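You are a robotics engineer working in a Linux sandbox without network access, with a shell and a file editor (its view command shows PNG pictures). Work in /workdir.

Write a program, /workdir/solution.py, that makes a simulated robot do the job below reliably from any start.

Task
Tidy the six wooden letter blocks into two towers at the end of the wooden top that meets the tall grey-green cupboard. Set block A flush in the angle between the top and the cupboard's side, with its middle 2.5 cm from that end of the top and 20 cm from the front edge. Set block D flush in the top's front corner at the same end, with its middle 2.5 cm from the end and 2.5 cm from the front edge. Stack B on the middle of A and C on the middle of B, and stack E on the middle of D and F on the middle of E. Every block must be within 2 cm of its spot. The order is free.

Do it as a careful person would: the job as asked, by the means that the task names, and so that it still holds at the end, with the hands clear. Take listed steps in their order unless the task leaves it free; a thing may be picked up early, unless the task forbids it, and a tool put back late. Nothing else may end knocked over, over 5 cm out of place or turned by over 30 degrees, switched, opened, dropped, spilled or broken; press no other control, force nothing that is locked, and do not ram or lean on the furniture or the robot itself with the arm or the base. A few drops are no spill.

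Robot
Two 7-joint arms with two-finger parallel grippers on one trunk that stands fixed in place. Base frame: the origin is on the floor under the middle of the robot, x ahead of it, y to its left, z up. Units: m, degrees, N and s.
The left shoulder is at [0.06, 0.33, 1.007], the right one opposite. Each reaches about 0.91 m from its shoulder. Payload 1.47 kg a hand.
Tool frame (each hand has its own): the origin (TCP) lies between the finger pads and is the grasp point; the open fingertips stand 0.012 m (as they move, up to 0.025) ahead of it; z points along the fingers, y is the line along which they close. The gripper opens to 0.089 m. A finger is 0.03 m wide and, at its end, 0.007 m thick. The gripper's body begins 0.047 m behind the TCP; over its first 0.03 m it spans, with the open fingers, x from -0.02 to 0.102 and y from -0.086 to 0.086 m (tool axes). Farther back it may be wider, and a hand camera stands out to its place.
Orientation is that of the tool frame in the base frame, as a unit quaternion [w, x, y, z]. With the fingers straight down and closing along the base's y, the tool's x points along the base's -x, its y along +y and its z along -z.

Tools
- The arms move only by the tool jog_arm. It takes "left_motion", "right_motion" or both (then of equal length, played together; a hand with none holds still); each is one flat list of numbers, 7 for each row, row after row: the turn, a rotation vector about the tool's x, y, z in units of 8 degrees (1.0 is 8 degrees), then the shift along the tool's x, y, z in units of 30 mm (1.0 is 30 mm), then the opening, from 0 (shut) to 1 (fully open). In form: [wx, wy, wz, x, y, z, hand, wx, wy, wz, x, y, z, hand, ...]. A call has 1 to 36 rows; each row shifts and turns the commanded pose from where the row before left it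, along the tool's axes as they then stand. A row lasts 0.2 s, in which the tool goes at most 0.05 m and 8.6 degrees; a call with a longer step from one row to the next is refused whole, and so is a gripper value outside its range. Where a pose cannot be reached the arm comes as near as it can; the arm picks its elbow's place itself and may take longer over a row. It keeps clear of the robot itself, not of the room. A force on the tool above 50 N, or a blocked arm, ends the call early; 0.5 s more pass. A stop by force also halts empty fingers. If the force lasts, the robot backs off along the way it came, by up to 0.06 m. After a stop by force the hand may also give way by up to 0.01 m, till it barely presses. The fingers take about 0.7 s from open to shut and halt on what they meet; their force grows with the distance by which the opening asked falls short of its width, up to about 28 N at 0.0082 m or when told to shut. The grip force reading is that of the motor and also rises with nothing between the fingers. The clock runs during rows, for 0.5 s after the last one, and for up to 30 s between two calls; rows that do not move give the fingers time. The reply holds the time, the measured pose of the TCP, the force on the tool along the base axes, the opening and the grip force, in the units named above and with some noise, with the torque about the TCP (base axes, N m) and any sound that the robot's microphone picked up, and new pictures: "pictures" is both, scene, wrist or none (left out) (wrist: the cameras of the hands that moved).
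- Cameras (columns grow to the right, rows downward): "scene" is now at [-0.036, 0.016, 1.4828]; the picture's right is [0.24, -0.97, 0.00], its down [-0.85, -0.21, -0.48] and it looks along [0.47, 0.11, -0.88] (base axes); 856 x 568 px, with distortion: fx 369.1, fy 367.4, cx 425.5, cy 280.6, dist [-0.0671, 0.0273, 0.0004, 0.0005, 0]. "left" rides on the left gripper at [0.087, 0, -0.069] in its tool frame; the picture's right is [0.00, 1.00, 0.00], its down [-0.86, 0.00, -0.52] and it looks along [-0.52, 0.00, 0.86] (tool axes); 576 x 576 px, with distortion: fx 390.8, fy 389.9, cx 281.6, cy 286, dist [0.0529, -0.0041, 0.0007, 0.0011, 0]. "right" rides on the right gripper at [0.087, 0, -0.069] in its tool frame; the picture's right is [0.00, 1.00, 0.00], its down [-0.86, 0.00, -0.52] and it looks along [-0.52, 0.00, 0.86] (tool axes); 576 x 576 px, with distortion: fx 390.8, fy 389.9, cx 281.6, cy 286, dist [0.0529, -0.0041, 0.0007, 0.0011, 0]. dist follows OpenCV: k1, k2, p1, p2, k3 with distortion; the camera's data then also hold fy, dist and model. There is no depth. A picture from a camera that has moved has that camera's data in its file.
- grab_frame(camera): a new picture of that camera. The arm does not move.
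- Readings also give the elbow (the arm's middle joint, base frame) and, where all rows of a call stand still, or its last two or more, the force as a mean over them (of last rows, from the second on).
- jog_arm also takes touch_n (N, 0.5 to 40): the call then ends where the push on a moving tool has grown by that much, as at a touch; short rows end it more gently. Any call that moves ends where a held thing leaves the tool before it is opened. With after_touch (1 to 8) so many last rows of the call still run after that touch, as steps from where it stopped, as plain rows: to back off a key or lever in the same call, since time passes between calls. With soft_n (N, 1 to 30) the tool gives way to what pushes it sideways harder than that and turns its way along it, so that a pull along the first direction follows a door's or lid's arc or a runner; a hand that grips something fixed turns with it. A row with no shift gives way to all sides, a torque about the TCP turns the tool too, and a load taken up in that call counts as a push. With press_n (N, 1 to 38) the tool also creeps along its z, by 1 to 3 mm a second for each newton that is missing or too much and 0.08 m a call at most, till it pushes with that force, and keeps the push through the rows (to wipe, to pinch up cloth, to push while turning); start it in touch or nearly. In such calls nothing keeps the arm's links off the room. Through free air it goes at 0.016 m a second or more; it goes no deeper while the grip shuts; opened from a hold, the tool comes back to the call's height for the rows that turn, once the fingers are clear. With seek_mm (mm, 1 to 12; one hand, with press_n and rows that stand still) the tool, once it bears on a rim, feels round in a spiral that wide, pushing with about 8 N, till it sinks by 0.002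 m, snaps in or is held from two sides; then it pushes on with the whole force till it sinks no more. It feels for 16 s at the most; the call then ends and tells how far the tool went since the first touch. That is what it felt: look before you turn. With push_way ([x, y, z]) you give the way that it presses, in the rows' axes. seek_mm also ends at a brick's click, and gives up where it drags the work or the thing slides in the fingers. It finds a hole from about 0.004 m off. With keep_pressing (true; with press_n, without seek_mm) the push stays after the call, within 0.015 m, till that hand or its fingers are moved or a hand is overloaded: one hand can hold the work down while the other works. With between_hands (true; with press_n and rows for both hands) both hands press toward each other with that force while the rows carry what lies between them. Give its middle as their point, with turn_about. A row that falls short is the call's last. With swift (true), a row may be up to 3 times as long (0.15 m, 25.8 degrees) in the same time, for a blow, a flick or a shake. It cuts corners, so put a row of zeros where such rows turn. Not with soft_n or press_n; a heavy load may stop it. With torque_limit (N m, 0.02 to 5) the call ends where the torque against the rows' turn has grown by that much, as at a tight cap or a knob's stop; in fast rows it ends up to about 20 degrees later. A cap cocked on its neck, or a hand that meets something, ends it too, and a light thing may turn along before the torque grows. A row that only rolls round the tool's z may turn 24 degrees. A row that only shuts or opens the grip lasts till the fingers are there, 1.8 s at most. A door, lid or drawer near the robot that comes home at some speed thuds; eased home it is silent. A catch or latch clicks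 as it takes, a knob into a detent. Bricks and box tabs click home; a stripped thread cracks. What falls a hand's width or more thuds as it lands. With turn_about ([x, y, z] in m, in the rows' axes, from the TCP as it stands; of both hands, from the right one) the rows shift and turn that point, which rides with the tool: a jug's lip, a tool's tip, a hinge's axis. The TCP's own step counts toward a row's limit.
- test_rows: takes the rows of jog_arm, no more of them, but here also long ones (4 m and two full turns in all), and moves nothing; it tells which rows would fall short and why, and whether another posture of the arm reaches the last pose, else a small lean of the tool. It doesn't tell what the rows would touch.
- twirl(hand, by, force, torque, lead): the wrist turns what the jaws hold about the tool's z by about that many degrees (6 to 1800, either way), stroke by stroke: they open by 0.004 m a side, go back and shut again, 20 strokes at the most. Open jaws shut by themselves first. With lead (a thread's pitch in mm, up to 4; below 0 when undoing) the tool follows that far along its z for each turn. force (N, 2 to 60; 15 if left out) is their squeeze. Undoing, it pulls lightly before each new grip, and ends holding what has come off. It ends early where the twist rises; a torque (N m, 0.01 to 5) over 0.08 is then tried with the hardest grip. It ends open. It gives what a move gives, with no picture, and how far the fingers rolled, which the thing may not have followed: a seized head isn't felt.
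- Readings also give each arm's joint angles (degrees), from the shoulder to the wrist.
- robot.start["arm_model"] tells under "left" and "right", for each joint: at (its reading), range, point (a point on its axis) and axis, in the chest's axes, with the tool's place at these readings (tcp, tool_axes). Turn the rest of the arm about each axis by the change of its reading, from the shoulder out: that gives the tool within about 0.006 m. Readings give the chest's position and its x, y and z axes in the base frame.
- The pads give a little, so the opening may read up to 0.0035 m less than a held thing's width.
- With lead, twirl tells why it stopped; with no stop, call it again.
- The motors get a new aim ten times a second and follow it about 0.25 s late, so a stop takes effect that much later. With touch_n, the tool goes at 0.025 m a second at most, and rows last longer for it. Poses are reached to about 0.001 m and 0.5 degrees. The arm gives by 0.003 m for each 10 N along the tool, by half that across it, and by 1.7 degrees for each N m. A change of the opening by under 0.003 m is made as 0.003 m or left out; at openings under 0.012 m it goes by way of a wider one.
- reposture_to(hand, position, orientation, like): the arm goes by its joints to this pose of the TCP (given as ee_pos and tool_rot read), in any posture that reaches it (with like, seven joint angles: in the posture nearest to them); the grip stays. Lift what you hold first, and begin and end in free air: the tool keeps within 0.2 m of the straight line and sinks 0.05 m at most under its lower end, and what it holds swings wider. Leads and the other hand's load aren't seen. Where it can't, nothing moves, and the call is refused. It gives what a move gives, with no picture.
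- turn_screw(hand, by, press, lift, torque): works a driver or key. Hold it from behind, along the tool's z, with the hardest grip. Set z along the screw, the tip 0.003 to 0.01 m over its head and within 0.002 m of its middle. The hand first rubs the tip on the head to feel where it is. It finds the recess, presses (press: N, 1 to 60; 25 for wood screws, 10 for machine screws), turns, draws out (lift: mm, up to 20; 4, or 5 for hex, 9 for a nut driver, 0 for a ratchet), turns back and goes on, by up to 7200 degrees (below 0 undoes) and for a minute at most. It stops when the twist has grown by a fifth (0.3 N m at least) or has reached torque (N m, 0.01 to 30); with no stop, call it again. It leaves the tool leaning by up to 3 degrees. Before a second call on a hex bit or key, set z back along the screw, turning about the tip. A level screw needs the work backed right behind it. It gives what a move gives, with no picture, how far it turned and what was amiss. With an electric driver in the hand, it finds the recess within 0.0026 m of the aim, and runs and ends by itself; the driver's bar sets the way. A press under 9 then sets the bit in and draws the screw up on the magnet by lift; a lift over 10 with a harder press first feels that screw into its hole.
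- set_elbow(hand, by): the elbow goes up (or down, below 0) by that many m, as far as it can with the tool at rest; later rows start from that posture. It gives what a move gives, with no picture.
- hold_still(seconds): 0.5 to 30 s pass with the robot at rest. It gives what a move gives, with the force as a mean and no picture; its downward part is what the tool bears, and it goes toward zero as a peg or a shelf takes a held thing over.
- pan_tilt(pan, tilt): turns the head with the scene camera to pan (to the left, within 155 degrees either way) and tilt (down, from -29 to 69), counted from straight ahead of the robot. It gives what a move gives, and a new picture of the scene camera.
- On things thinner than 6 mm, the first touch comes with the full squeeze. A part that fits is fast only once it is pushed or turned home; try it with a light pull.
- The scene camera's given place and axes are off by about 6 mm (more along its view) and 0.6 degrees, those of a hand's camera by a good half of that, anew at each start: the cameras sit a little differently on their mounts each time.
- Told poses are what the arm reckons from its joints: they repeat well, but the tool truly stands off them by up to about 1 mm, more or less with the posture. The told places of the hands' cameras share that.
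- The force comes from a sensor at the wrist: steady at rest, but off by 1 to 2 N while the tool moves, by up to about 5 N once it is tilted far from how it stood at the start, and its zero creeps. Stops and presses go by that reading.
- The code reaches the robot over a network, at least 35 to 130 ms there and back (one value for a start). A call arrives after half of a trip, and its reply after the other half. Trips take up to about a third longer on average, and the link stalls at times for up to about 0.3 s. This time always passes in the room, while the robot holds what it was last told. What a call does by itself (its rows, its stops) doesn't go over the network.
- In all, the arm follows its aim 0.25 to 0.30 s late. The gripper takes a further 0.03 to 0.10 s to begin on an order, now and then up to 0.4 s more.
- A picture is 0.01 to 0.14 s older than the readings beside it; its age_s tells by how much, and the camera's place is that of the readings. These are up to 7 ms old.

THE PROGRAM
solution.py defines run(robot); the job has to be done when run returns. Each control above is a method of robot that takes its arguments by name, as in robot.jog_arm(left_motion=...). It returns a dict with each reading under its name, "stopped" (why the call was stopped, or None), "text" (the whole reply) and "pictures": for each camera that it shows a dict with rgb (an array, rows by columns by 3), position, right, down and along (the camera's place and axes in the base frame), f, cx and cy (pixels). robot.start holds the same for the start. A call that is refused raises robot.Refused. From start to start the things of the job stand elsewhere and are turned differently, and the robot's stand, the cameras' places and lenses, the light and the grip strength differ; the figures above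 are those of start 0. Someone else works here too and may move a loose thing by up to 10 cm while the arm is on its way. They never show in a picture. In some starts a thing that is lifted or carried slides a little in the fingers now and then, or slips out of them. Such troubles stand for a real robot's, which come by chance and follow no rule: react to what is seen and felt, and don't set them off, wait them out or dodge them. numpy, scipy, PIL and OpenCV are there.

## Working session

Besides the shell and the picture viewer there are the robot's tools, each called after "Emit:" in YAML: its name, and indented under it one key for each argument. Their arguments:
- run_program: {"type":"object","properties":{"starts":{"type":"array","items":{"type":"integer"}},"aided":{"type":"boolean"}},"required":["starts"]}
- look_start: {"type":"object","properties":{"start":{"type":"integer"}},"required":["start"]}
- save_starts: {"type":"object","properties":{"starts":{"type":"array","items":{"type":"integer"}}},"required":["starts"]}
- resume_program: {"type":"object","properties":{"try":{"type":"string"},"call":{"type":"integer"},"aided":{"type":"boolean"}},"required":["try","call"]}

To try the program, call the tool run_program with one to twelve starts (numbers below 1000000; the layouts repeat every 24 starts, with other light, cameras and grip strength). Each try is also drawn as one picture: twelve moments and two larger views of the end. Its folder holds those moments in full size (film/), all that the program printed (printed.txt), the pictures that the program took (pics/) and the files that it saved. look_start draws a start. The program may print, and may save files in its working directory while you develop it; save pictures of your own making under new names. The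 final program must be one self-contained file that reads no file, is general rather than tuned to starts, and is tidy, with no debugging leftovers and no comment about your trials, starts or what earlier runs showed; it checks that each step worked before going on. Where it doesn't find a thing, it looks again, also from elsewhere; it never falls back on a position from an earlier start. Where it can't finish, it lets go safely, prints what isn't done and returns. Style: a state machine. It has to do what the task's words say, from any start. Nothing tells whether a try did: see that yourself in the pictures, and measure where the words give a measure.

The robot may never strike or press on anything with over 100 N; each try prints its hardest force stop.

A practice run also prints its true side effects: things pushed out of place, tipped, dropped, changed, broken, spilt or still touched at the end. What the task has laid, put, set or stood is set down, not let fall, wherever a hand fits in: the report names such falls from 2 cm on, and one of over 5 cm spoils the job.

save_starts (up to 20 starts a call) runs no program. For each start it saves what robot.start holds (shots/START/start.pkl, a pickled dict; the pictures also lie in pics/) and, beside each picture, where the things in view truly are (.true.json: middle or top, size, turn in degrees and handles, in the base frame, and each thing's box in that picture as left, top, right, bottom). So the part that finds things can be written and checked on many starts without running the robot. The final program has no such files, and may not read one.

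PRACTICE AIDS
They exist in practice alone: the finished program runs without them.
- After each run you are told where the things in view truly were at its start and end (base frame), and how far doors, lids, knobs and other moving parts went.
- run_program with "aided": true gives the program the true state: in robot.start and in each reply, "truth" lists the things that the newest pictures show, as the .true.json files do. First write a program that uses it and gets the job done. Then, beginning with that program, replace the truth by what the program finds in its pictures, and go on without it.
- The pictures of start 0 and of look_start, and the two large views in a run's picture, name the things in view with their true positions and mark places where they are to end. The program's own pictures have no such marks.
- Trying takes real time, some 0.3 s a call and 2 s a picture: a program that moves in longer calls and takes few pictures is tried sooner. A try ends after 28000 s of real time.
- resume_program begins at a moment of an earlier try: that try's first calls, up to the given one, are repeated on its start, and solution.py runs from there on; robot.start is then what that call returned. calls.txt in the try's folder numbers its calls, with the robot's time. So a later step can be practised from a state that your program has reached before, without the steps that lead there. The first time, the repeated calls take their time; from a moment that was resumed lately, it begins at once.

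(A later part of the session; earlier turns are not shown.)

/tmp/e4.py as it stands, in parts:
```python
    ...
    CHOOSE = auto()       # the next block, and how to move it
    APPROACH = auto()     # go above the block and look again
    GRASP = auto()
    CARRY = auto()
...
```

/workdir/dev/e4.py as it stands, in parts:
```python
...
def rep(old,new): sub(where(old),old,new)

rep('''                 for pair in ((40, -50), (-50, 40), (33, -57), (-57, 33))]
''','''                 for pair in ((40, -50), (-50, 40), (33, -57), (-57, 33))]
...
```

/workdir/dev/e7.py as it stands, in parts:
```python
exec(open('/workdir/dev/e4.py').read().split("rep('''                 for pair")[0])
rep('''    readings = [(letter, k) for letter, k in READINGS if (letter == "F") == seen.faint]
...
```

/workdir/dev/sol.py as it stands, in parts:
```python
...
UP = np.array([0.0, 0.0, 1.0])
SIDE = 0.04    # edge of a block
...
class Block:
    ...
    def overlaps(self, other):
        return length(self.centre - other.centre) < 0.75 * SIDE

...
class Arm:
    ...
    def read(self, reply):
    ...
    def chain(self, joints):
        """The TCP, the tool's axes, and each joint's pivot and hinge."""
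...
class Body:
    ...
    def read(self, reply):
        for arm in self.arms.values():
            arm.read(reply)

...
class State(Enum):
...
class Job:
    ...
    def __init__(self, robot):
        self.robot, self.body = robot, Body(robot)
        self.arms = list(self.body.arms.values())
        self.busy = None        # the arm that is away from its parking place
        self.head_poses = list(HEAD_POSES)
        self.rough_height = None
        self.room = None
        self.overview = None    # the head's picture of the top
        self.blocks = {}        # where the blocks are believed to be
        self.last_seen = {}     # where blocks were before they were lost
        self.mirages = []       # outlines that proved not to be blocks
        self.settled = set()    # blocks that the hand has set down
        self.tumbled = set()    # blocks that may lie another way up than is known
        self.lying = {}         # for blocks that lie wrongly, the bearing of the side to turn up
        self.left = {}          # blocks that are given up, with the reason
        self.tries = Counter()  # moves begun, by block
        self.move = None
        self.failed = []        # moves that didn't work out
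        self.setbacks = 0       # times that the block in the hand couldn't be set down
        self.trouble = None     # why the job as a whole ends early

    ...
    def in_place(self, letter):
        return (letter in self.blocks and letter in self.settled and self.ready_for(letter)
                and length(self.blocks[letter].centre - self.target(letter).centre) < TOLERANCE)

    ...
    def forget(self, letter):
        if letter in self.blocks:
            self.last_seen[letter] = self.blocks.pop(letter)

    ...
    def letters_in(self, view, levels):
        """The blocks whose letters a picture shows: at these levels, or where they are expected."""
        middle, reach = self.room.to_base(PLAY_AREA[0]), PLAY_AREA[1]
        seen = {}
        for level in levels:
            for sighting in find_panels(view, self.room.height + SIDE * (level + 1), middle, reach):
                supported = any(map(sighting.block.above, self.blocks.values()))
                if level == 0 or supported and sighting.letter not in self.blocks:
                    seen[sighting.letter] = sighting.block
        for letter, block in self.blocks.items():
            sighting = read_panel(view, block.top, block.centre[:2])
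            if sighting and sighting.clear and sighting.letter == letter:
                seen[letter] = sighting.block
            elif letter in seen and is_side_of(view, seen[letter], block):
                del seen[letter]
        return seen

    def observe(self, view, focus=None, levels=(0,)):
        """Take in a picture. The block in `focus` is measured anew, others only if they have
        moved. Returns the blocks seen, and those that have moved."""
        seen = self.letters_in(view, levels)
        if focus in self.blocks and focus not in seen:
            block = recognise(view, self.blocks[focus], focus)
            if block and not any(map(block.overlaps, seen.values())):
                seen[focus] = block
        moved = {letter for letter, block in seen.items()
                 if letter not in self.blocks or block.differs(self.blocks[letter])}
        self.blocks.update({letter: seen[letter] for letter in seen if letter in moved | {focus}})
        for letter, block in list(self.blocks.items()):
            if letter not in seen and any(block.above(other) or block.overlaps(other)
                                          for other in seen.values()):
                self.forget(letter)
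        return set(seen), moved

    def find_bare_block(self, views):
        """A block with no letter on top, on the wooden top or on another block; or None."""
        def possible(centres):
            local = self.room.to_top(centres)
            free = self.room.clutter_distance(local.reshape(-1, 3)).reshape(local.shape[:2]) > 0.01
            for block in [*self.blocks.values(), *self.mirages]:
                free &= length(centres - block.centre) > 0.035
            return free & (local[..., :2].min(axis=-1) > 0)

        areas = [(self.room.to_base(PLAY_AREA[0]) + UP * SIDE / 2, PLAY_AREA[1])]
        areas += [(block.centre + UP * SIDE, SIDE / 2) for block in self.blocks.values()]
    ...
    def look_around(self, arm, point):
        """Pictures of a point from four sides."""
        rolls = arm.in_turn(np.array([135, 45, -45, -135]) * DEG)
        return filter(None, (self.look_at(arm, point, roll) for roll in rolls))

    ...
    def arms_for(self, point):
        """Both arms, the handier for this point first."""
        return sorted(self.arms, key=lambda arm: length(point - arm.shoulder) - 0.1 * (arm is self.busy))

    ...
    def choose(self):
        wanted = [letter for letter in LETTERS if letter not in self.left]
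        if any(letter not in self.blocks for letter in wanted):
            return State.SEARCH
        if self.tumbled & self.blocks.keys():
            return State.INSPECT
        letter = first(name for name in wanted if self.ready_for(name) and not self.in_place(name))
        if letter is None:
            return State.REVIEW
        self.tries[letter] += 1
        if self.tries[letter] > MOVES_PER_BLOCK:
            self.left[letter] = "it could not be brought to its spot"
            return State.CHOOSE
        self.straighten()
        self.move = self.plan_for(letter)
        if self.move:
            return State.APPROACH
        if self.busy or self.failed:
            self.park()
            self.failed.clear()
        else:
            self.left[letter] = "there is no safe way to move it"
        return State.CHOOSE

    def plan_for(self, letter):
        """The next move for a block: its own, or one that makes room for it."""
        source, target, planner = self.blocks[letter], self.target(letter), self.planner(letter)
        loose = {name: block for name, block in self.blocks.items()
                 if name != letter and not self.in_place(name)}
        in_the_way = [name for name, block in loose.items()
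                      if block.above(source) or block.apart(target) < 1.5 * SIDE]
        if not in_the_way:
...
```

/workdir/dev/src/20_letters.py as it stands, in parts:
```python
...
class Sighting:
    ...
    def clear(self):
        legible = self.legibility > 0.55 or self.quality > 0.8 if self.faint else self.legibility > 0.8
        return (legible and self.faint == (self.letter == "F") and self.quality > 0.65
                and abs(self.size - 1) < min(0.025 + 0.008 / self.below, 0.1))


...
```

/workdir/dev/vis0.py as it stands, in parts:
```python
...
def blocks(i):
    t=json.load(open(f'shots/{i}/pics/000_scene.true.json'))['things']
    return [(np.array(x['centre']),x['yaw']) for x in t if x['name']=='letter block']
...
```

```bash
cd /workdir; cat dev/src/00_head.py dev/src/10_view.py dev/src/20_letters.py
```

```text
"""Stack six letter blocks into two towers at the cupboard end of a wooden top.

The robot first measures the top, the cupboard, the blocks and the things around them, and
calibrates its hand cameras on the blocks' letters. A state machine then moves one block at a
time, looking before each grasp, before each set-down and after it. Every move is checked against
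a model of the arm and the room. Lengths are in metres and angles in radians, in the base frame.
"""
import itertools
from collections import Counter
from contextlib import suppress
from dataclasses import dataclass, replace
from enum import Enum, auto
from functools import cached_property

import cv2
import numpy as np
from scipy import ndimage
from scipy.optimize import least_squares
from scipy.spatial.transform import Rotation

HANDS = ("left", "right")
DEG = np.pi / 180
UP = np.array([0.0, 0.0, 1.0])

SIDE = 0.04    # edge of a block
PANEL = 0.030  # edge of the coloured panel that bears the letter

# Each tower from the bottom up, with its middle's distance from the front edge and from the end.
TOWERS = {"ABC": (0.20, 0.025), "DEF": (0.025, 0.025)}
LETTERS = "".join(TOWERS)
SUPPORTS = {upper: lower for tower in TOWERS for lower, upper in zip(tower, tower[1:])}


# ---------------------------------------------------------------------------- geometry

def turn(vector):
    """Rotation matrix of a rotation vector."""
    return cv2.Rodrigues(np.asarray(vector, float))[0]


def turn_of(matrix):
    """Rotation vector of a rotation matrix."""
    return Rotation.from_matrix(matrix).as_rotvec()


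def yawed(angle):
    return turn(UP * angle)


def bearing(vector):
    return np.arctan2(vector[1], vector[0])


def wrap(angle, period=2 * np.pi):
    return (angle + period / 2) % period - period / 2


def length(vector):
    return np.linalg.norm(vector, axis=-1)


def first(things):
    """The first of these that is not None, or None."""
    return next(filter(None, things), None)


def lattice(*axes):
    """All combinations of the axes' values, as an array with one more dimension."""
    return np.stack(np.meshgrid(*axes, indexing="ij"), axis=-1)


def box_distance(points, centre, axes, half):
    """Signed distance of points from a box."""
    excess = np.abs((points - centre) @ axes) - half
    return length(np.maximum(excess, 0)) + np.minimum(excess.max(axis=-1), 0)


@dataclass
class Block:
    centre: np.ndarray
    yaw: float

    @property
    def axes(self):
        return yawed(self.yaw)

    @property
    def top(self):
        return self.centre[2] + SIDE / 2

    @property
    def sides(self):
        """The same block four times, with each of its sides as +x."""
        return [replace(self, yaw=self.yaw + k * np.pi / 2) for k in range(4)]

    def apart(self, other):
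        """The level distance between two blocks' middles."""
        return length((self.centre - other.centre)[:2])

    def above(self, other):
        return self.top > other.top + SIDE / 2 and self.apart(other) < SIDE

    def overlaps(self, other):
        return length(self.centre - other.centre) < 0.75 * SIDE

    def facing(self, heading):
        """The same block, with its yaw taken from the side that faces most nearly this way."""
        return Block(self.centre, heading + wrap(self.yaw - heading, np.pi / 2))

    def set_back(self, way):
        """The block this far back along its own x."""
        return Block(self.centre - self.axes[:, 0] * way, self.yaw)

    def differs(self, other):
        return (length(self.centre - other.centre) > 0.006
                or abs(wrap(self.yaw - other.yaw, np.pi / 2)) > 5 * DEG)


# ---------------------------------------------------------------------------- pictures

class View:
    """A picture with its camera. `mount` corrects the told camera: a shift and a turn."""

    def __init__(self, camera, picture, mount):
        self.camera, self.picture, self.mount = camera, picture, mount
        self.rgb = picture["rgb"].astype(np.float32)
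        self.focal = np.array([picture["f"], picture.get("fy", picture["f"])])
        self.middle = np.array([picture["cx"], picture["cy"]])
        self.dist = np.asarray(picture.get("dist", np.zeros(5)), float)
        told = np.column_stack([picture[axis] for axis in ("right", "down", "along")])
        self.told_axes = Rotation.from_matrix(told).as_matrix()

    @property
    def position(self):
        return self.picture["position"] + self.told_axes @ self.mount[:3]

    @property
    def axes(self):
        return self.told_axes @ turn(self.mount[3:])

    @cached_property
    def hues(self):
        """Brightness, blueness and greenness, from the colours' logarithms."""
        return np.log(self.rgb + 10) @ np.float32([[1 / 3] * 3, [-1, 0, 1], [-0.7, 1.4, -0.7]]).T

    @cached_property
    def warmth(self):
        """Red over blue: high on wood, in light and shade alike."""
        return -self.hues[..., 1]

    @cached_property
    def usable(self):
        """1 where the picture shows the room, 0 on and next to the black fingers in its lower half."""
        dark = cv2.blur(self.rgb.max(axis=2), (7, 7)) < 0.4 * np.percentile(self.rgb, 75)
        dark[:round(self.middle[1] + 0.05 * self.focal[1])] = False
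        dark = cv2.morphologyEx(dark.astype(np.uint8), cv2.MORPH_OPEN, np.ones((9, 9)))
        return 1 - cv2.dilate(dark, np.ones((13, 13))).astype(np.float32)

    def project(self, points):
        """Pixels of points; far outside the picture for those out of view."""
        local = (points - self.position) @ self.axes
        depth = np.maximum(local[..., 2], 1e-3)
        x, y = (np.clip(local[..., i] / depth, -3, 3) for i in (0, 1))
        k1, k2, p1, p2, k3 = self.dist
        r2 = np.minimum(x * x + y * y, 3.0)
        gain = 1 + r2 * (k1 + r2 * (k2 + r2 * k3))
        bent = np.stack([x * gain + 2 * p1 * x * y + p2 * (r2 + 2 * x * x),
                         y * gain + 2 * p2 * x * y + p1 * (r2 + 2 * y * y)], axis=-1)
        return np.where(local[..., 2:] > 1e-3, bent * self.focal + self.middle, -1e3)

    def sample(self, points, image=None):
        """The picture (or an image like it) at points; zero outside it."""
        image = self.rgb if image is None else image
        pixels = self.project(points).astype(np.float32)
        values = cv2.remap(image, pixels.reshape(pixels.shape[0], -1, 2), None, cv2.INTER_LINEAR)
        return values.reshape(points.shape[:-1] + image.shape[2:])

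    def shows(self, middle):
        """Whether a block with this middle is in the picture, clear of the fingers."""
        return self.sample(middle + lattice(*[(-SIDE / 2, SIDE / 2)] * 3), self.usable).min() > 0.99

    def lift(self, pixels, height):
        """The points at this height that the pixels show."""
        ideal = cv2.undistortPoints(((pixels - self.middle) / self.focal).reshape(-1, 1, 2),
                                    np.eye(3), self.dist)[:, 0]
        rays = np.column_stack([ideal, np.ones(len(ideal))]) @ self.axes.T
        return self.position + rays * ((height - self.position[2]) / rays[:, 2:])


def flat_grid(x, y, height):
    return lattice(x, y, [height])[:, :, 0]


# ---------------------------------------------------------------------------- letters

def arc(x, y, rx, ry, start, end):
    angles = np.linspace(start, end, 14) * DEG
    return list(zip(x + rx * np.cos(angles), y + ry * np.sin(angles)))


# The letters' strokes in mm from the panel's middle, x to the right and y up.
STROKES = {
    "A": [[(-10.6, -14), (0, 14), (10.2, -14)], [(-6, -4), (6, -4)]],
    "B": [[(-8, -14), (-8, 14)], [(-7, 10), *arc(2.5, 5.2, 4.6, 4.8, 90, -90), (-7, 0.4)],
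          [*arc(3, -4.8, 5.5, 5.2, 90, -90), (-7, -10)]],
    "C": [arc(0.7, 0, 9.6, 10.7, 41, 322)],
    "D": [[(-8.2, -14), (-8.2, 14)], [(-7, 10), *arc(0.6, 0, 8.2, 10, 90, -90), (-7, -10)]],
    "E": [[(-7, -14), (-7, 14)], [(-7, 10.2), (7.7, 10.2)], [(-7, 0.1), (6.6, 0.1)],
          [(-7, -10.2), (8.4, -10.2)]],
    "F": [[(-6.2, -14), (-6.2, 14)], [(-6, 10.2), (7.1, 10.2)], [(-6, -1.2), (6.7, -1.2)]],
}
STROKE_WIDTH, LETTER_HEIGHT = 4.6, 25.0
FACE_MM = np.arange(-18.0, 18.5)
FACE = flat_grid(FACE_MM / 1000, FACE_MM / 1000, 0.0)  # sample points on a block's face
IN_PANEL = (np.abs(FACE[..., :2]).max(axis=-1) < PANEL / 2 - 0.0015).ravel()


def fine_pattern(image):
    """An image without its grain and without the slow changes that shadows make."""
    return (cv2.GaussianBlur(image, (0, 0), 0.9, borderType=cv2.BORDER_REPLICATE)
            - cv2.GaussianBlur(image, (0, 0), 3.0, borderType=cv2.BORDER_REPLICATE))


def draw_face(strokes):
    """Two images on FACE: the panel and the letter."""
    fine = lattice(*[np.arange(-18.4, 18.5, 0.2)] * 2)
    ink = np.zeros(fine.shape[:2], np.uint8)
    for stroke in strokes:
        corners = np.round((np.array(stroke)[:, ::-1] + 18.4) * 5).astype(np.int32)
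        cv2.polylines(ink, [corners], False, 1, round(STROKE_WIDTH * 5))
    ink[np.abs(fine[..., 1]) > LETTER_HEIGHT / 2] = 0
    panel = np.abs(fine).max(axis=-1) < PANEL * 500
    return [ndimage.gaussian_filter(layer.astype(np.float32), 3)[2::5, 2::5] for layer in (panel, ink)]


def orthonormal(images):
    """Columns that hold what each image adds to those before it."""
    basis, scales = np.linalg.qr(np.column_stack([image.ravel() for image in images]))
    return (basis * np.sign(np.diag(scales))).astype(np.float32)


FACES = {letter: draw_face(strokes) for letter, strokes in STROKES.items()}
PATTERNS = {letter: orthonormal(map(fine_pattern, face)) for letter, face in FACES.items()}
READINGS = list(itertools.product(LETTERS, range(4)))  # a letter, and its quarter turns
# For the first search, on every other point: even or sloping light, then each reading's patterns.
SLOPES = [FACE[::2, ::2, 0] ** i * FACE[::2, ::2, 1] ** j for i, j in ((0, 0), (1, 0), (0, 1), (1, 1))]
COARSE_PATTERNS = np.column_stack([orthonormal(SLOPES)] + [
    orthonormal(SLOPES + [np.rot90(image, k)[::2, ::2] for image in FACES[letter]])[:, -2:]
    for letter, k in READINGS])


@dataclass
class Sighting:
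    """A letter panel seen on a block's top."""
    letter: str
    block: Block
    pixel: np.ndarray
    size: float        # apparent size over the true size
    below: float       # how far the panel lies below the camera
    quality: float     # share of the face's contrast that panel and letter explain
    legibility: float  # how well the inside of the panel matches the letter
    ink: float         # the letter's contrast over the panel's

    @property
    def faint(self):
        """Only F, which is white on cream, stands out so little from its panel."""
        return self.ink < 0.3

    @property
    def clear(self):
        legible = self.legibility > 0.55 or self.quality > 0.8 if self.faint else self.legibility > 0.8
        return (legible and self.faint == (self.letter == "F") and self.quality > 0.65
                and abs(self.size - 1) < min(0.025 + 0.008 / self.below, 0.1))


def face_pattern(view, height, x, y, yaw, size=1.0):
    colours = view.sample(size * FACE @ yawed(yaw).T + [x, y, height], view.hues)
    return fine_pattern(colours).reshape(-1, 3)


def legibility(face, letter):
    panel, ink = PATTERNS[letter].T
    paleness = (face - np.outer(panel, panel @ face))[IN_PANEL] @ [1, 0.5, 0]
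    return paleness @ ink[IN_PANEL] / (length(paleness) * length(ink[IN_PANEL]) + 1e-9)


def fit_panel(view, height, letter, guess):
    """Align a letter's pattern with the picture, from a guess of x, y and yaw."""
    basis = PATTERNS[letter]
    unit = np.array([0.001, 0.001, 0.05, 0.05])

    def misfit(pose):
        face = face_pattern(view, height, *pose)
        return (face - basis @ (basis.T @ face)).ravel() / (np.linalg.norm(face) + 0.01)

    pose = np.array([*guess, 1.0])
    for _ in range(12):
        slopes = np.column_stack([misfit(pose + step) - misfit(pose - step)
                                  for step in np.diag(0.25 * unit)]) / 0.5
        change = np.clip(np.linalg.lstsq(slopes, -misfit(pose), rcond=None)[0], -1.5, 1.5)
        pose += change * unit
        if np.abs(change).max() < 0.02:
            break
    face, middle = face_pattern(view, height, *pose), np.array([*pose[:2], height])
    panel, ink = length(basis.T @ face)
    return Sighting(letter, Block(middle - UP * SIDE / 2, wrap(pose[2])), view.project(middle), pose[3],
                    below=view.position[2] - height,
                    quality=(panel ** 2 + ink ** 2) / (np.sum(face ** 2) + 0.01),
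                    legibility=legibility(face, letter), ink=ink / (panel + 1e-9))


def read_panel(view, height, spot):
    """The letter panel that best fits the picture within a few mm of a spot, or None."""
    span, size = np.arange(-28, 29) / 1000, len(FACE_MM)
    patch = flat_grid(span, span, 0.0)
    yaws = np.arange(0, 90, 7.5) * DEG
    hues = view.sample(np.array([patch @ yawed(yaw).T for yaw in yaws]) + [*spot, height], view.hues)
    windows = np.lib.stride_tricks.sliding_window_view(
        hues - hues.mean(axis=(0, 1, 2)), (size, size), axis=(1, 2))[..., ::2, ::2]
    windows = windows.reshape(*windows.shape[:4], -1)
    parts = np.sum((windows @ COARSE_PATTERNS) ** 2, axis=3)
    contrast = np.einsum("...ck,...ck->...", windows, windows) - parts[..., :len(SLOPES)].sum(axis=-1)
    scores = (parts[..., len(SLOPES)::2] + parts[..., len(SLOPES) + 1::2]) / (contrast[..., None] + 0.1)
    if scores.max() < 0.4:
        return None
    yaw, i, j, reading = np.unravel_index(scores.argmax(), scores.shape)
    letter, k = READINGS[reading]
    offset = yawed(yaws[yaw]) @ patch[i + size // 2, j + size // 2]
    seen = fit_panel(view, height, letter, (*(spot + offset[:2]), yaws[yaw] + k * np.pi / 2))
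    # A faint letter hardly counts beside the panel's rim, so read it again without the rim.
    poses = [(*seen.block.centre[:2], seen.block.yaw + k * np.pi / 2) for k in range(4)]
    faces = [face_pattern(view, height, *pose, seen.size) for pose in poses]
    scores = {(letter, k): legibility(faces[k], letter)
              for letter, k in READINGS if (letter == "F") == seen.faint}
    # The alignment favours the letter that it was made for, so a close rival gets one of its own.
    rivals = [reading for reading in sorted(scores, key=scores.get)[-2:]
              if scores[reading] > max(scores.values()) - 0.15]
    return max((seen if (letter, k) == (seen.letter, 0) else fit_panel(view, height, letter, poses[k])
                for letter, k in rivals), key=lambda sighting: sighting.legibility)


def find_panels(view, height, middle, reach):
    """The letter panels that lie at this height within `reach` of `middle`."""
    step = 0.002
    span = np.arange(-reach - 0.03, reach + 0.03, step)
    grid = flat_grid(middle[0] + span, middle[1] + span, height)
    blue = np.log(np.maximum(view.sample(grid)[..., 2], 50))
    radius = length(lattice(*[np.arange(-15, 16) * step] * 2))
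    disc, ring = radius < 0.014, (radius > 0.022) & (radius < 0.03)
    paler = cv2.filter2D(blue, -1, disc / disc.sum() - ring / ring.sum())
    peaks = np.argwhere((paler == ndimage.maximum_filter(paler, 11)) & (paler > 0.15))
    peaks = sorted(map(tuple, peaks), key=lambda peak: -paler[peak])[:24]
    seen = (read_panel(view, height, grid[peak][:2]) for peak in peaks)
    return [sighting for sighting in seen if sighting and sighting.clear]
```

```bash
cd /workdir; cat dev/src/30_bare.py dev/src/40_room.py dev/src/45_survey.py dev/src/60_hands.py
```

```text
# ---------------------------------------------------------------------------- tumbled blocks

# A block has its letter on the top and, upright, on the side at that letter's foot. The rest is bare.
SIDE_FACE = np.array([[0.0, 0, 1], [1, 0, 0], [0, 1, 0]])  # right, up and outward on the side at +x


def square_scores(views, grid, step):
    """For each point of a level grid, how well the pictures show a bare face there, square to the
    grid: the strength of its four edges, less the detail between them."""
    out, span = round((SIDE / 2 - 0.0009) / step), round(0.028 / step) | 1
    edges, detail, count = np.zeros((2, 2, *grid.shape[:2])), 0.0, 0.5
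    for view in views:
        usable = view.sample(grid, view.usable) > 0.99
        shown = ndimage.minimum_filter(usable, 2 * span - 3, mode="constant")
        hues = view.sample(grid, view.hues) * np.float32([1, 1.5, 3])
        for axis, order in enumerate([(1, 0, 0), (0, 1, 0)]):
            rise = ndimage.gaussian_filter(hues, (0.0012 / step, 0.0012 / step, 0), order) * 0.003 / step
            edge = length(ndimage.uniform_filter1d(rise, span, 1 - axis))
            edge = edge / np.sqrt(1 + edge / 0.2)
            edges[axis] += shown * [np.roll(edge, out, axis), np.roll(edge, -out, axis)]
            detail += shown * ndimage.uniform_filter(np.abs(rise[..., 0]), span)
        count += shown
    return (edges.prod(axis=(0, 1)) ** 0.25 - detail) / count


def find_bare_top(views, middle, reach, possible=lambda centres: True):
    """The block, at the level of `middle` and within reach of it, whose outline shows best; or None."""
    best = Block(middle, 0.0)
    for step, yaws in ((0.0015, np.arange(-45, 45, 6)), (0.0005, np.arange(-4, 5))):
        span, found = np.arange(-reach - 0.027, reach + 0.027, step), []
        for yaw in best.yaw + yaws * DEG:
            centres = flat_grid(span, span, 0.0) @ yawed(yaw).T + best.centre
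            scores = square_scores(views, centres + UP * SIDE / 2, step) * possible(centres)
            found.append((scores.max(), Block(centres.reshape(-1, 3)[scores.argmax()], yaw)))
        score, best = max(found, key=lambda candidate: candidate[0])
        reach = 0.003
    return best if score > 0.085 else None


def read_side(views, side, letter):
    """What the pictures show on a block's side at +x: how squarely they face it, whether it bears
    this letter, and by how many quarter turns the letter is off upright."""
    axes, middle = side.axes @ SIDE_FACE, side.centre + side.axes[:, 0] * SIDE / 2

    def squareness(view):
        way = view.position - middle
        return way @ axes[:, 2] / length(way) * view.sample(FACE @ axes.T + middle, view.usable).min()

    view, shares, readings = max(views, key=squareness), [], []
    for k, x, y in itertools.product(range(4), *[(-0.0015, 0, 0.0015)] * 2):
        points = (FACE @ yawed(k * np.pi / 2).T + [x, y, 0]) @ axes.T + middle
        face = fine_pattern(view.sample(points, view.hues)).reshape(-1, 3)
        shares.append(np.sum((PATTERNS[letter].T @ face) ** 2) / (np.sum(face ** 2) + 0.01))
        readings.append((legibility(face, letter), k))
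    return squareness(view), squareness(view) > 0.2 and max(shares) > 0.42, max(readings)[1]


def is_side_of(view, seen, block):
    """Whether a block seen by its top letter is only this block's side: aslant, the two look alike."""
    outward = np.array([side.axes[:, 0] for side in block.sides])
    middles = block.centre + outward * SIDE / 2
    as_tops = view.lift(view.project(middles), seen.top)
    facing = np.sum((view.position - middles) * outward, axis=1) > 0
    return (facing & (length((as_tops - seen.centre)[:, :2]) < 0.012)).any()


def recognise(view, block, letter):
    """A block whose top shows no letter, by a side letter or its outline near this place; or None."""
    if any(read_side([view], side, letter)[1] for side in block.sides):
        return block
    outline = find_bare_top([view], block.centre, 0.01)
    return outline if outline is None or outline.differs(block) else block


def side_to_turn_up(views, block, letter, letter_on_top):
    """The bearing of the side that should be the block's top, or None if it stands right. With a
    letter on top, the block's own y must point to that letter's head."""
    found = [(side.yaw, *read_side(views, side, letter)) for side in block.sides]
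    lettered = {yaw: turns for yaw, _, shown, turns in found if shown}
    if letter_on_top:
        (head, head_faced, *_), (foot, foot_faced, *_) = found[1], found[3]
        foot_bare = foot not in lettered and foot_faced > 0.35
        return head if head in lettered or foot_bare and head_faced < 0.3 else None
    for yaw, turns in lettered.items():  # of two, the true top has the other at its letter's foot
        if any(abs(wrap(other - yaw - turns * np.pi / 2)) < DEG for other in lettered):
            return yaw
    return next(iter(lettered), min(found, key=lambda side: side[1])[0])


# ---------------------------------------------------------------------------- the room

CELL = 0.01
MAP_LOW, MAP_HIGH = np.array([-0.02, 0.0, 0.0]), np.array([0.56, 0.90, 0.13])


class Room:
    """What is known of the furniture. The top's own frame has its origin at the front corner next
    to the cupboard, x into the depth and y away from the cupboard."""

    def __init__(self, corner, yaw):
        self.corner, self.yaw = np.array(corner, float), yaw
        self.cupboard_front = 0.0  # until it is measured, the cupboard may be as deep as the top
        self.gaps = None           # distance from the other things on the top, cell by cell

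    @property
    def height(self):
        return self.corner[2]

    def to_base(self, points):
        return np.asarray(points, float) @ yawed(self.yaw).T + self.corner

    def to_top(self, points):
        return (points - self.corner) @ yawed(self.yaw)

    def spot(self, letter):
        """Where a block's middle is to end."""
        tower = next(tower for tower in TOWERS if letter in tower)
        return self.to_base([*TOWERS[tower], SIDE * (tower.index(letter) + 0.5)])

    def is_stacked(self, block):
        return block.top > self.height + 1.5 * SIDE

    def distance(self, points):
        """Distance of points from the top, the cupboard and the other things on the top."""
        local = self.to_top(points)
        x, y, z = local.T
        cupboard = np.hypot(np.maximum(self.cupboard_front - x, 0), np.maximum(y, 0))
        return np.min([z, cupboard, self.clutter_distance(local)], axis=0)

    def clutter_distance(self, local):
        inside = np.clip(local, MAP_LOW, MAP_HIGH)
        beyond = length(local - inside)
        if self.gaps is None:
            return beyond
        cells = (inside - MAP_LOW) / CELL
        gap = ndimage.map_coordinates(self.gaps, cells.T, order=1, mode="nearest")
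        return np.hypot(np.maximum(gap, 0), beyond) + np.minimum(gap, 0)


def find_height(pairs):
    """The height of the level plane on which pairs of pictures agree best, or None."""
    def detail(view):
        grey = np.log(view.rgb.mean(axis=2) + 10)
        band = cv2.GaussianBlur(grey, (0, 0), 1.5) - cv2.GaussianBlur(grey, (0, 0), 5)
        return view.usable * band / (np.sqrt(cv2.GaussianBlur(band * band, (0, 0), 8)) + 0.004)

    heights = np.arange(0.55, min(before.position[2] for before, _ in pairs) - 0.15, 0.004)
    agreement = np.zeros(len(heights))
    for before, after in pairs:
        rows, columns = before.rgb.shape[:2]
        pixels = lattice(np.arange(2, columns, 4), np.arange(2, rows, 4)).reshape(-1, 2)
        here, there = detail(before)[pixels[:, 1], pixels[:, 0]], detail(after)
        rays = before.lift(pixels, before.position[2] - 1) - before.position
        for i, height in enumerate(heights):
            points = before.position + rays * (before.position[2] - height)
            agreement[i] += np.mean(here * after.sample(points, there)) / len(pairs)
    return heights[agreement.argmax()] if agreement.max() - np.median(agreement) > 0.02 else None


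def corner_scores(wood, step):
    """For each point of a level map of wood, how much it is like the top's right front corner:
    an edge along the front, an edge along the end, and wood on the inner side alone."""
    def share(depths, sideways):
        (near, far), (right, left) = np.round(np.array([depths, sideways]) / step).astype(int)
        mean = cv2.blur(wood, (left - right, far - near), anchor=(0, 0))
        return np.roll(mean, (-near, -right), axis=(0, 1))

    front = share((0, 0.016), (0, 0.36)) - share((-0.016, 0), (0, 0.36))
    end = share((0, 0.14), (0, 0.016)) - share((0, 0.14), (-0.016, 0))
    inner, *outer = (share(depths, sideways) for depths in ((0, 0.14), (-0.1, 0))
                     for sideways in ((0, 0.2), (-0.2, 0)))
    return np.cbrt(np.prod(np.maximum([front, end, inner - np.max(outer, axis=0)], 0), axis=0))


def rough_corner(view, height):
    """Roughly, the front corner at which the wooden top ends on the right, as a Room; or None."""
    warmth = cv2.blur(view.warmth, (3, 3))
    wood = np.interp(warmth, np.percentile(warmth, [65, 96]), [0, 1]).astype(np.float32)
    step, best, room = 0.004, 0.5, None
    for yaw in np.arange(-15, 16, 3) * DEG:
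        grid = flat_grid(np.arange(0.1, 1.1, step), np.arange(-0.7, 0.8, step), height) @ yawed(yaw).T
        scores = corner_scores(view.sample(grid, wood), step)
        if scores.max() > best:
            best, room = scores.max(), Room(grid.reshape(-1, 3)[scores.argmax()], yaw)
    return room


def find_cupboard_front(view, room):
    """How far behind the top's front edge the grey-green doors give way to the cupboard's side."""
    depths = np.arange(-0.08, 0.3, 0.002)
    side = room.to_base(lattice(depths, [0.0], np.arange(0.05, 0.25, 0.005))[:, 0])
    colours = np.log(view.sample(side) + 10)
    redness = np.median(colours[..., 0] - colours[..., 1], axis=1)
    rise = ndimage.correlate1d(redness, np.repeat([-1 / 20, 1 / 20], 20), mode="nearest")
    return max(depths[rise.argmax()] - 0.01, 0.0) if rise.max() > 0.02 else None


def map_clutter(views, room, blocks):
    """For each cell above the top, its distance from things other than these blocks. A cell
    counts as taken unless some picture shows bare wood, or a block, through it."""
    cells = room.to_base(lattice(*[np.arange(low, high + CELL / 2, CELL)
                                   for low, high in zip(MAP_LOW, MAP_HIGH)]))
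    taken = np.ones(cells.shape[:3], bool)
    for view in views:
        top = cells[3:, 1:, 0]
        on_top = view.sample(top, view.warmth)[view.sample(top, view.usable) > 0.99]
        if len(on_top) < 200:
            continue
        wood = cv2.blur(view.warmth, (3, 3)) > 0.82 * np.percentile(on_top, 70) - 0.1
        clear_to = 2 * wood * view.usable  # how far each pixel's ray is known to run free
        for block in sorted(blocks, key=lambda block: -length(block.centre - view.position)):
            outline = view.project(block.centre + 1.35 * BLOCK_HULL @ block.axes.T)
            if outline.min() > -500:
                cv2.fillConvexPoly(clear_to, cv2.convexHull(outline.astype(np.int32)),
                                   length(block.centre - view.position) + SIDE)
        doubt = 1 if view.camera in HANDS else 9  # in pixels; the head's camera is not calibrated
        clear_to = cv2.erode(clear_to, None, iterations=doubt)
        taken &= view.sample(cells, clear_to) < length(cells - view.position)
    # Near the edges, floor and cupboard show through the air: there only what has a foot counts.
    taken[:5] = taken[:, :4] = False
    for rim in (taken[:10], taken[:, :11]):
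        rim[:] = np.logical_and.accumulate(rim, axis=2)
    solid = ndimage.binary_opening(taken, np.ones((2, 2, 2)))
    # Things at the back may have wooden lids, which look like the top: fill in over and behind them.
    back = round((0.28 - MAP_LOW[0]) / CELL)
    solid[back:] = np.logical_or.accumulate(ndimage.maximum_filter(solid[back:], (1, 1, 5)), axis=0)
    return ndimage.distance_transform_edt(~solid) * CELL - CELL / 2


def agreed_blocks(records, height):
    """For each letter, the block on which its sightings agree best, as the cameras now see them."""
    places = {}
    for view, sighting in records:
        again = read_panel(view, height + SIDE, view.lift(sighting.pixel[None], height + SIDE)[0, :2])
        if again and again.clear:
            places.setdefault(again.letter, []).append(again.block)
    return {letter: min(blocks, key=lambda block: sum(map(block.apart, blocks)))
            for letter, blocks in places.items()}


def edge_points(view, room, axis, stations):
    """Points where the wood begins, across the front edge (axis 0) or the end (axis 1). A fourth
    column holds each point's likely error, which grows as the view gets far and flat."""
    if room.to_top(view.position)[axis] < 0.04:
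        return np.empty((0, 4))  # from outside, the top's own rim would show as wood too
    strips = flat_grid(stations, np.arange(-0.05, 0.06, 0.0004), 0.0)
    strips = room.to_base(strips if axis else strips[..., [1, 0, 2]])
    woodiness = view.sample(strips, view.warmth + view.hues[..., 0])  # warmer or brighter
    rise = ndimage.gaussian_filter(woodiness, (1, 3), order=(0, 1))
    rise *= ndimage.minimum_filter(view.sample(strips, view.usable), (9, 25)) > 0.99
    points = strips[np.arange(len(stations)), rise.argmax(axis=1)][rise.max(axis=1) > 0.03]
    errors = 0.0003 + 0.003 * length(points - view.position) ** 2 / (view.position[2] - room.height)
    return np.column_stack([points, errors])


def fit_edges(views, room):
    """The Room that fits the top's two edges in these views, or None if they show too little."""
    front = np.vstack([edge_points(view, room, 0, np.arange(0.02, 0.5, 0.005)) for view in views])
    end = np.vstack([edge_points(view, room, 1, np.arange(0.03, 0.2, 0.003)) for view in views])
    if min(len(front), len(end)) < 15:
        return None

    def candidate(values):
        return Room([*values[:2], room.height], values[2])

    def misfit(values):
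        return np.concatenate([candidate(values).to_top(points[:, :3])[:, axis] / points[:, 3]
                               for axis, points in enumerate((front, end))])

    values = [*room.corner[:2], room.yaw]
    for loss in ("soft_l1", "cauchy"):
        values = least_squares(misfit, values, loss=loss, f_scale=0.7).x
    on_line = np.abs(misfit(values)) < 2
    shares = on_line[:len(front)].mean(), on_line[len(front):].mean()
    return candidate(values) if min(shares) > 0.5 else None


def calibrate(records, mounts, height):
    """Correct the cameras' mounts in place, so that their sightings of the letters agree.
    `records` holds (view, sighting) pairs. Returns the top's height and the misfit in pixels."""
    square = flat_grid([-PANEL / 2, PANEL / 2], [-PANEL / 2, PANEL / 2], 0.0).reshape(-1, 3)
    first_seen = {seen.letter: seen.block for _, seen in reversed(records)}
    letters, cameras = list(first_seen), list(mounts)
    pixels = [view.project(seen.block.centre + UP * SIDE / 2 + seen.size * square @ seen.block.axes.T)
              for view, seen in records]
    spread = np.tile([0.004, 0.004, 0.005] + [0.4 * DEG] * 3, len(cameras))

    def misfit(values):
        for camera, mount in zip(cameras, (values[1:1 + len(spread)] * spread).reshape(-1, 6)):
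            mounts[camera][:] = mount
        places = dict(zip(letters, values[1 + len(spread):].reshape(-1, 3)))
        errors = []
        for (view, seen), found in zip(records, pixels):
            x, y, yaw = places[seen.letter]
            yaw = seen.block.yaw + wrap(yaw - seen.block.yaw, np.pi / 2)
            error = view.project(square @ yawed(yaw).T + [x, y, values[0] + SIDE]) - found
            errors += [error.mean(axis=0), 0.3 * (error - error.mean(axis=0)).ravel()]
        return np.r_[np.concatenate(errors), 0.3 * values[1:1 + len(spread)]]

    values = np.concatenate([[height], np.concatenate([mounts[c] for c in cameras]) / spread]
                            + [[*first_seen[l].centre[:2], first_seen[l].yaw] for l in letters])
    for loss in ("soft_l1", "cauchy"):
        values = least_squares(misfit, values, loss=loss, f_scale=1.0, x_scale="jac", max_nfev=40).x
    errors = misfit(values)[:-len(spread)].reshape(-1, 10)[:, :2]
    return values[0], np.median(length(errors))


# ---------------------------------------------------------------------------- the robot

class Body:
    """The robot's controls, with the arms' state kept up to date."""

    def __init__(self, robot):
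        self.robot = robot
        self.arms = {hand: Arm(hand, robot.start) for hand in HANDS}
        self.openings = {hand: arm.width for hand, arm in self.arms.items()}
        self.mounts = {camera: np.zeros(6) for camera in (*HANDS, "scene")}

    def view(self, camera, reply=None):
        reply = reply or self.robot.grab_frame(camera=camera)
        return View(camera, reply["pictures"][camera], self.mounts[camera])

    def view_from_head(self, pan, tilt):
        self.robot.pan_tilt(pan=pan, tilt=tilt)
        return self.view("scene")

    def read(self, reply):
        for arm in self.arms.values():
            arm.read(reply)

    def raise_elbow(self, arm):
        self.read(self.robot.set_elbow(hand=arm.hand, by=0.15))

    def untwist(self, arm):
        """Turn an upright upper arm about itself to the middle of its range, and tip it back a bit."""
        place = arm.pose.position + 0.05 * arm.homeward(arm.pose.position)
        like = np.degrees([bearing(place - arm.shoulder), -10 * DEG, 0, *arm.joints[3:]])
        *xyz, w = Rotation.from_matrix(arm.axes).as_quat().tolist()
        with suppress(self.robot.Refused):
            self.read(self.robot.reposture_to(hand=arm.hand, position=place.tolist(),
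                                              orientation=[w, *xyz], like=like.tolist()))

    def drive(self, arm, poses, opening=None, **guard):
        """Move through the poses and come to rest. Returns whether the hand got to the last."""
        if opening is not None:
            self.openings[arm.hand] = opening
        hand = min(self.openings[arm.hand] / FULL_OPENING, 1.0)
        goal = poses[-1] if poses else arm.pose
        rows, position, axes = [], arm.pose.position, arm.axes
        for pose in [*poses, goal, goal]:
            spin = turn_of(axes.T @ pose.axes) / ROW_TURN
            parts = int(np.ceil(length(spin) / 1.05)) or 1
            for _ in range(parts):
                shift = axes.T @ (pose.position - position) / ROW_SHIFT
                rows.append([*spin / parts, *shift / parts, hand])
                axes = axes @ turn(spin / parts * ROW_TURN)
            position = pose.position
        for batch in np.array_split(rows, int(np.ceil(len(rows) / MAX_ROWS))):
            reply = self.robot.jog_arm(**{f"{arm.hand}_motion": batch.ravel().tolist()}, **guard)
            self.read(reply)
            if reply["stopped"]:
                return False
        return (length(arm.pose.position - goal.position) < 0.004
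                and length(turn_of(arm.axes.T @ goal.axes)) < 2 * DEG)
```

```bash
cd /workdir; cat > dev/e8.py <<'EOF'
exec(open('/workdir/dev/e4.py').read().split("rep('''                 for pair")[0])
rep('''            if sighting and sighting.clear and sighting.letter == letter:
                seen[letter] = sighting.block
''','''            if sighting and sighting.clear and sighting.letter == letter:
                seen = {name: other for name, other in seen.items() if not other.overlaps(block)}
                seen[letter] = sighting.block
''')
rep('''    APPROACH = auto()     # go above the block and look again
''','''    RECONSIDER = auto()   # no way to move it was found: see whether it truly stands there
    APPROACH = auto()     # go above the block and look again
''')
rep('''        self.left = {}          # blocks that are given up, with the reason
''','''        self.doubted = []       # blocks for which no move was found
        self.left = {}          # blocks that are given up, with the reason
''')
rep('''            self.failed.clear()
        else:
            self.left[letter] = "there is no safe way to move it"
        return State.CHOOSE
''','''            self.failed.clear()
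        elif letter not in self.doubted:
            self.doubted.append(letter)
            return State.RECONSIDER
        else:
            self.left[letter] = "there is no safe way to move it"
        return State.CHOOSE

    def reconsider(self):
        self.confirm(self.doubted[-1])
        return State.CHOOSE
''')
rep('''            self.forget(letter)
        return State.CHOOSE

    # The states.
''','''            self.forget(letter)
        return State.CHOOSE

    def confirm(self, letter):
        """Look at a block from one side after another until it shows; else it counts as lost."""
        point = self.blocks[letter].centre + UP * SIDE / 2
        arms = sorted(self.arms_for(point), key=lambda arm: arm is not self.busy)
        views = itertools.chain.from_iterable(self.look_around(arm, point) for arm in arms)
        if not any(letter in self.observe(view, focus=letter)[0] for view in views):
            self.forget(letter)

    # The states.
''')
rep('''            if letter is None:
                continue
            point = self.blocks[letter].centre + UP * SIDE / 2
            arms = sorted(self.arms, key=lambda arm: arm is not self.busy)
            views = itertools.chain.from_iterable(self.look_around(arm, point) for arm in arms)
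            if not any(letter in self.observe(view, focus=letter)[0] for view in views):
                self.forget(letter)
            if not self.in_place(letter):
                return State.CHOOSE
''','''            if letter:
                self.confirm(letter)
                if not self.in_place(letter):
                    return State.CHOOSE
''')
EOF
python3 dev/e8.py && bash dev/build.sh && python3 dev/lint.py; cat dev/t36.py; cat dev/t37.py; cat dev/trace.py dev/wrap.py; cat dev/x_stop.py; ls runs | tail -40
```

```text
unused ['_', '__init__', 'approach', 'check', 'choose', 'dropped', 'find_corner', 'find_top', 'finish', 'inspect', 'put_away', 'reconsider', 'review', 'search', 'set_down', 'survey']
undefined ['refusal']
['            print(f"Block {move.letter} slipped out of the fingers.")', '            print(f"Not done: block {letter}, because {reason}.")', '                print(f"Not done: block {letter} is on its spot, but {twist / DEG:.0f} degrees off flush.")', '            print("Both towers stand.")']
import sys,time; sys.path.insert(0,'/workdir/dev')
from t33 import *
src=open('/workdir/dev/t34.py').read().split("print(e.corner")[0]; exec(src)
log=load('037_start648041',False)
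st0=log[0][2]
class R: start=st0; Refused=RuntimeError
job=Job(R); job.room=e; job.blocks=dict(B)
for a in job.arms: a.read(log[8][2])
def show(tag): print(tag,' '.join('%s(%.3f %.3f %.3f %d)'%(k,*b.centre,round(b.yaw/DEG)) for k,b in sorted(job.blocks.items())))
show('survey')
print(job.observe(D[51],focus='A')); show(51)
job.blocks['A']=Block(e.to_base([.10,.16,.02]),0); print(job.observe(D[61],focus='A')); show(61)
print(job.observe(D[67],focus='A')); show(67)
job.blocks['A']=job.target('A'); job.settled.add('A'); print(job.observe(D[76],focus='A')); show(76)
t0=time.time(); m=job.plan_for('B'); print('B',m and (m.letter,m.arm.hand,m.grip.lean/DEG,m.target),time.time()-t0)
print(job.observe(D[82],focus='D')); show(82)
job.blocks['D']=job.target('D'); job.settled.add('D'); print(job.observe(D[91],focus='D')); show(91)
t0=time.time(); m=job.plan_for('E'); print('E',m and (m.letter,m.arm.hand,m.grip.lean/DEG,m.target),time.time()-t0)
pickle.dump((e,job.blocks),open('/workdir/dev/st/f648041b.pkl','wb'))
import sys,time; sys.path.insert(0,'/workdir/dev')
from t33 import *
exec(open('/workdir/dev/t34.py').read().split("print(e.corner")[0])
v=D[61]
f=lambda s: s and '%s %s yaw%d px%s size%.3f below%.2f q%.2f leg%.2f ink%.2f clear=%s'%(s.letter,s.block.centre,s.block.yaw/DEG,s.pixel.round(),s.size,s.below,s.quality,s.legibility,s.ink,s.clear)
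for s in find_panels(v,e.height+SIDE,e.to_base(PLAY_AREA[0]),PLAY_AREA[1]): print('found',f(s))
for k,b in sorted(B.items()): print('at',k,f(read_panel(v,b.top,b.centre[:2])),'shows',v.shows(b.centre),v.project(b.centre+UP*.02).round())
im=bgr(v); p=v.project(B['B'].centre+UP*.02).round().astype(int); x=int(np.clip(p[0]-48,0,480)); y=int(np.clip(p[1]-48,0,480))
cv2.imwrite('/workdir/dev/m1.png',np.hstack([im,cv2.resize(im[y:y+96,x:x+96],(576,576),interpolation=cv2.INTER_CUBIC)]))

# ---- practice-only trace
def _trace():
    def wrapstate(name):
        f = getattr(Job, name)
        def g(self):
            LOG.tag = lambda: dict(state=name, move=self.move and (self.move.letter, self.move.arm.hand, self.move.grip.lean, self.move.grip.offset.copy(), self.move.source.centre.copy(), self.move.source.yaw, self.move.target.centre.copy(), self.move.target.yaw),
                                   blocks={k: (b.centre.copy(), b.yaw) for k, b in self.blocks.items()}, mounts={k: v.copy() for k, v in self.body.mounts.items()},
                                   room=self.room and (self.room.corner.copy(), self.room.yaw, self.room.cupboard_front))
            nxt = f(self)
            m = self.move
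            if name == 'choose' and nxt is State.APPROACH:
                print('%d %s:%s l%d%s h%d>%d %s' % (LOG.n, m.letter, m.arm.hand[0], round(m.grip.lean / DEG), 'TIP' if m.grip is not m.release else 'k%d' % round(m.grip.askew / DEG) if m.grip.askew else '', round(wrap(m.source.yaw) / DEG), round(wrap(m.target.yaw) / DEG), '' if self.room.to_top(m.target.centre)[1] < .06 else m.target.centre.round(3)))
            elif name == 'inspect':
                print(LOG.n, 'inspect', {k: round(wrap(v) / DEG) for k, v in self.lying.items()}, len(self.mirages))
            elif name == 'survey' and self.room:
                pickle.dump(self.room.gaps, open('gaps.pkl', 'wb'))
                print('room', self.room.corner, round(self.room.yaw / DEG, 2), round(self.room.cupboard_front, 3), ''.join(sorted(self.blocks)))
            elif (name, nxt.name) not in (('find_top', 'SURVEY'), ('approach', 'GRASP'), ('grasp', 'CARRY'), ('carry', 'SET_DOWN'), ('set_down', 'CHECK'), ('check', 'CHOOSE'), ('choose', 'REVIEW'), ('review', 'FINISH'), ('finish', 'END')):
                print('%d %s>%s' % (LOG.n, name, nxt.name))
            if name == 'put_away':
                LOG.aways = LOG.__dict__.get('aways', 0) + 1
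                if LOG.aways > 3: return State.END
            return nxt
        setattr(Job, name, g)
    for s in State:
        if hasattr(Job, s.name.lower()): wrapstate(s.name.lower())
_trace()

# ---- practice-only logging wrapper
import pickle, re, time
np.set_printoptions(precision=4, suppress=True, linewidth=200)
class Logged:
    def __init__(s, robot):
        s.r = robot; s.start = robot.start; s.Refused = robot.Refused; s.log = [('start', {}, robot.start, None)]; s.tag = None; s.n = 0
    def __getattr__(s, name):
        def call(**kw):
            try: r = getattr(s.r, name)(**kw); s.n += 1
            except s.Refused as e: print('   REFUSED', name, str(e)[:150]); raise
            if name == 'reposture_to': h = kw['hand']; print('   [%d untwist %s %s>%s %.0fs]' % (s.n, h[0], [round(x) for x in s.log[-1][2][h + '_joint angles'][:3]], [round(x) for x in r[h + '_joint angles'][:3]], r['clock'] - s.log[-1][2]['clock']))
            s.log.append((name, kw, r, s.tag() if s.tag else None))
            extra = [l for l in r['text'].split('\n') if l and not re.match(r'(clock|left_|right_|chest|head pan|(left|right) joints allow|taken|truth|picture)', l)]
            extra = [e for e in extra if not (e.startswith('stopped') and 'as much as was asked' in e)]
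            if extra and name not in ('grab_frame', 'set_elbow'): print('   [%d %s t=%s]' % (s.n, name, r.get('clock')), ' | '.join(e[:110] for e in extra if not (e.startswith('stopped') and 'as much as was asked' in e)))
            return r
        return call
_run = run
def run(robot):
    global LOG
    LOG = Logged(robot)
    try: _run(LOG)
    finally:
        for i, (_, _, r, _) in enumerate(LOG.log):
            for c, p in (r.get('pictures') or {}).items():
                if isinstance(p['rgb'], np.ndarray): cv2.imwrite('f%03d_%s.png' % (i, c), p['rgb'], [cv2.IMWRITE_PNG_COMPRESSION, 1]); p['rgb'] = 'f%03d_%s.png' % (i, c)
        pickle.dump(LOG.log, open('log.pkl', 'wb')); print('cpu', round(time.process_time()))

_choose = Job.choose
def _c(self):
    nxt = _choose(self)
    return State.END if self.left else nxt
Job.choose = _c
030_start193922
030_start21837
030_start29631
030_start360070
030_start38833
030_start480280
030_start65255
030_start732018
030_start753960
030_start9065
030_start984020
031_start14717
031_start186655
031_start2433
031_start296290
031_start408412
031_start528037
031_start53331
031_start600608
031_start7214
031_start864006
031_start945443
031_start96972
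032_start75
033_start75
034_start75
035_start75
036_start120075
036_start146419
036_start170423
036_start218667
036_start24027
036_start360171
036_start533499
036_start648041
036_start720187
036_start799947
036_start840095
036_start98417
037_start648041
```

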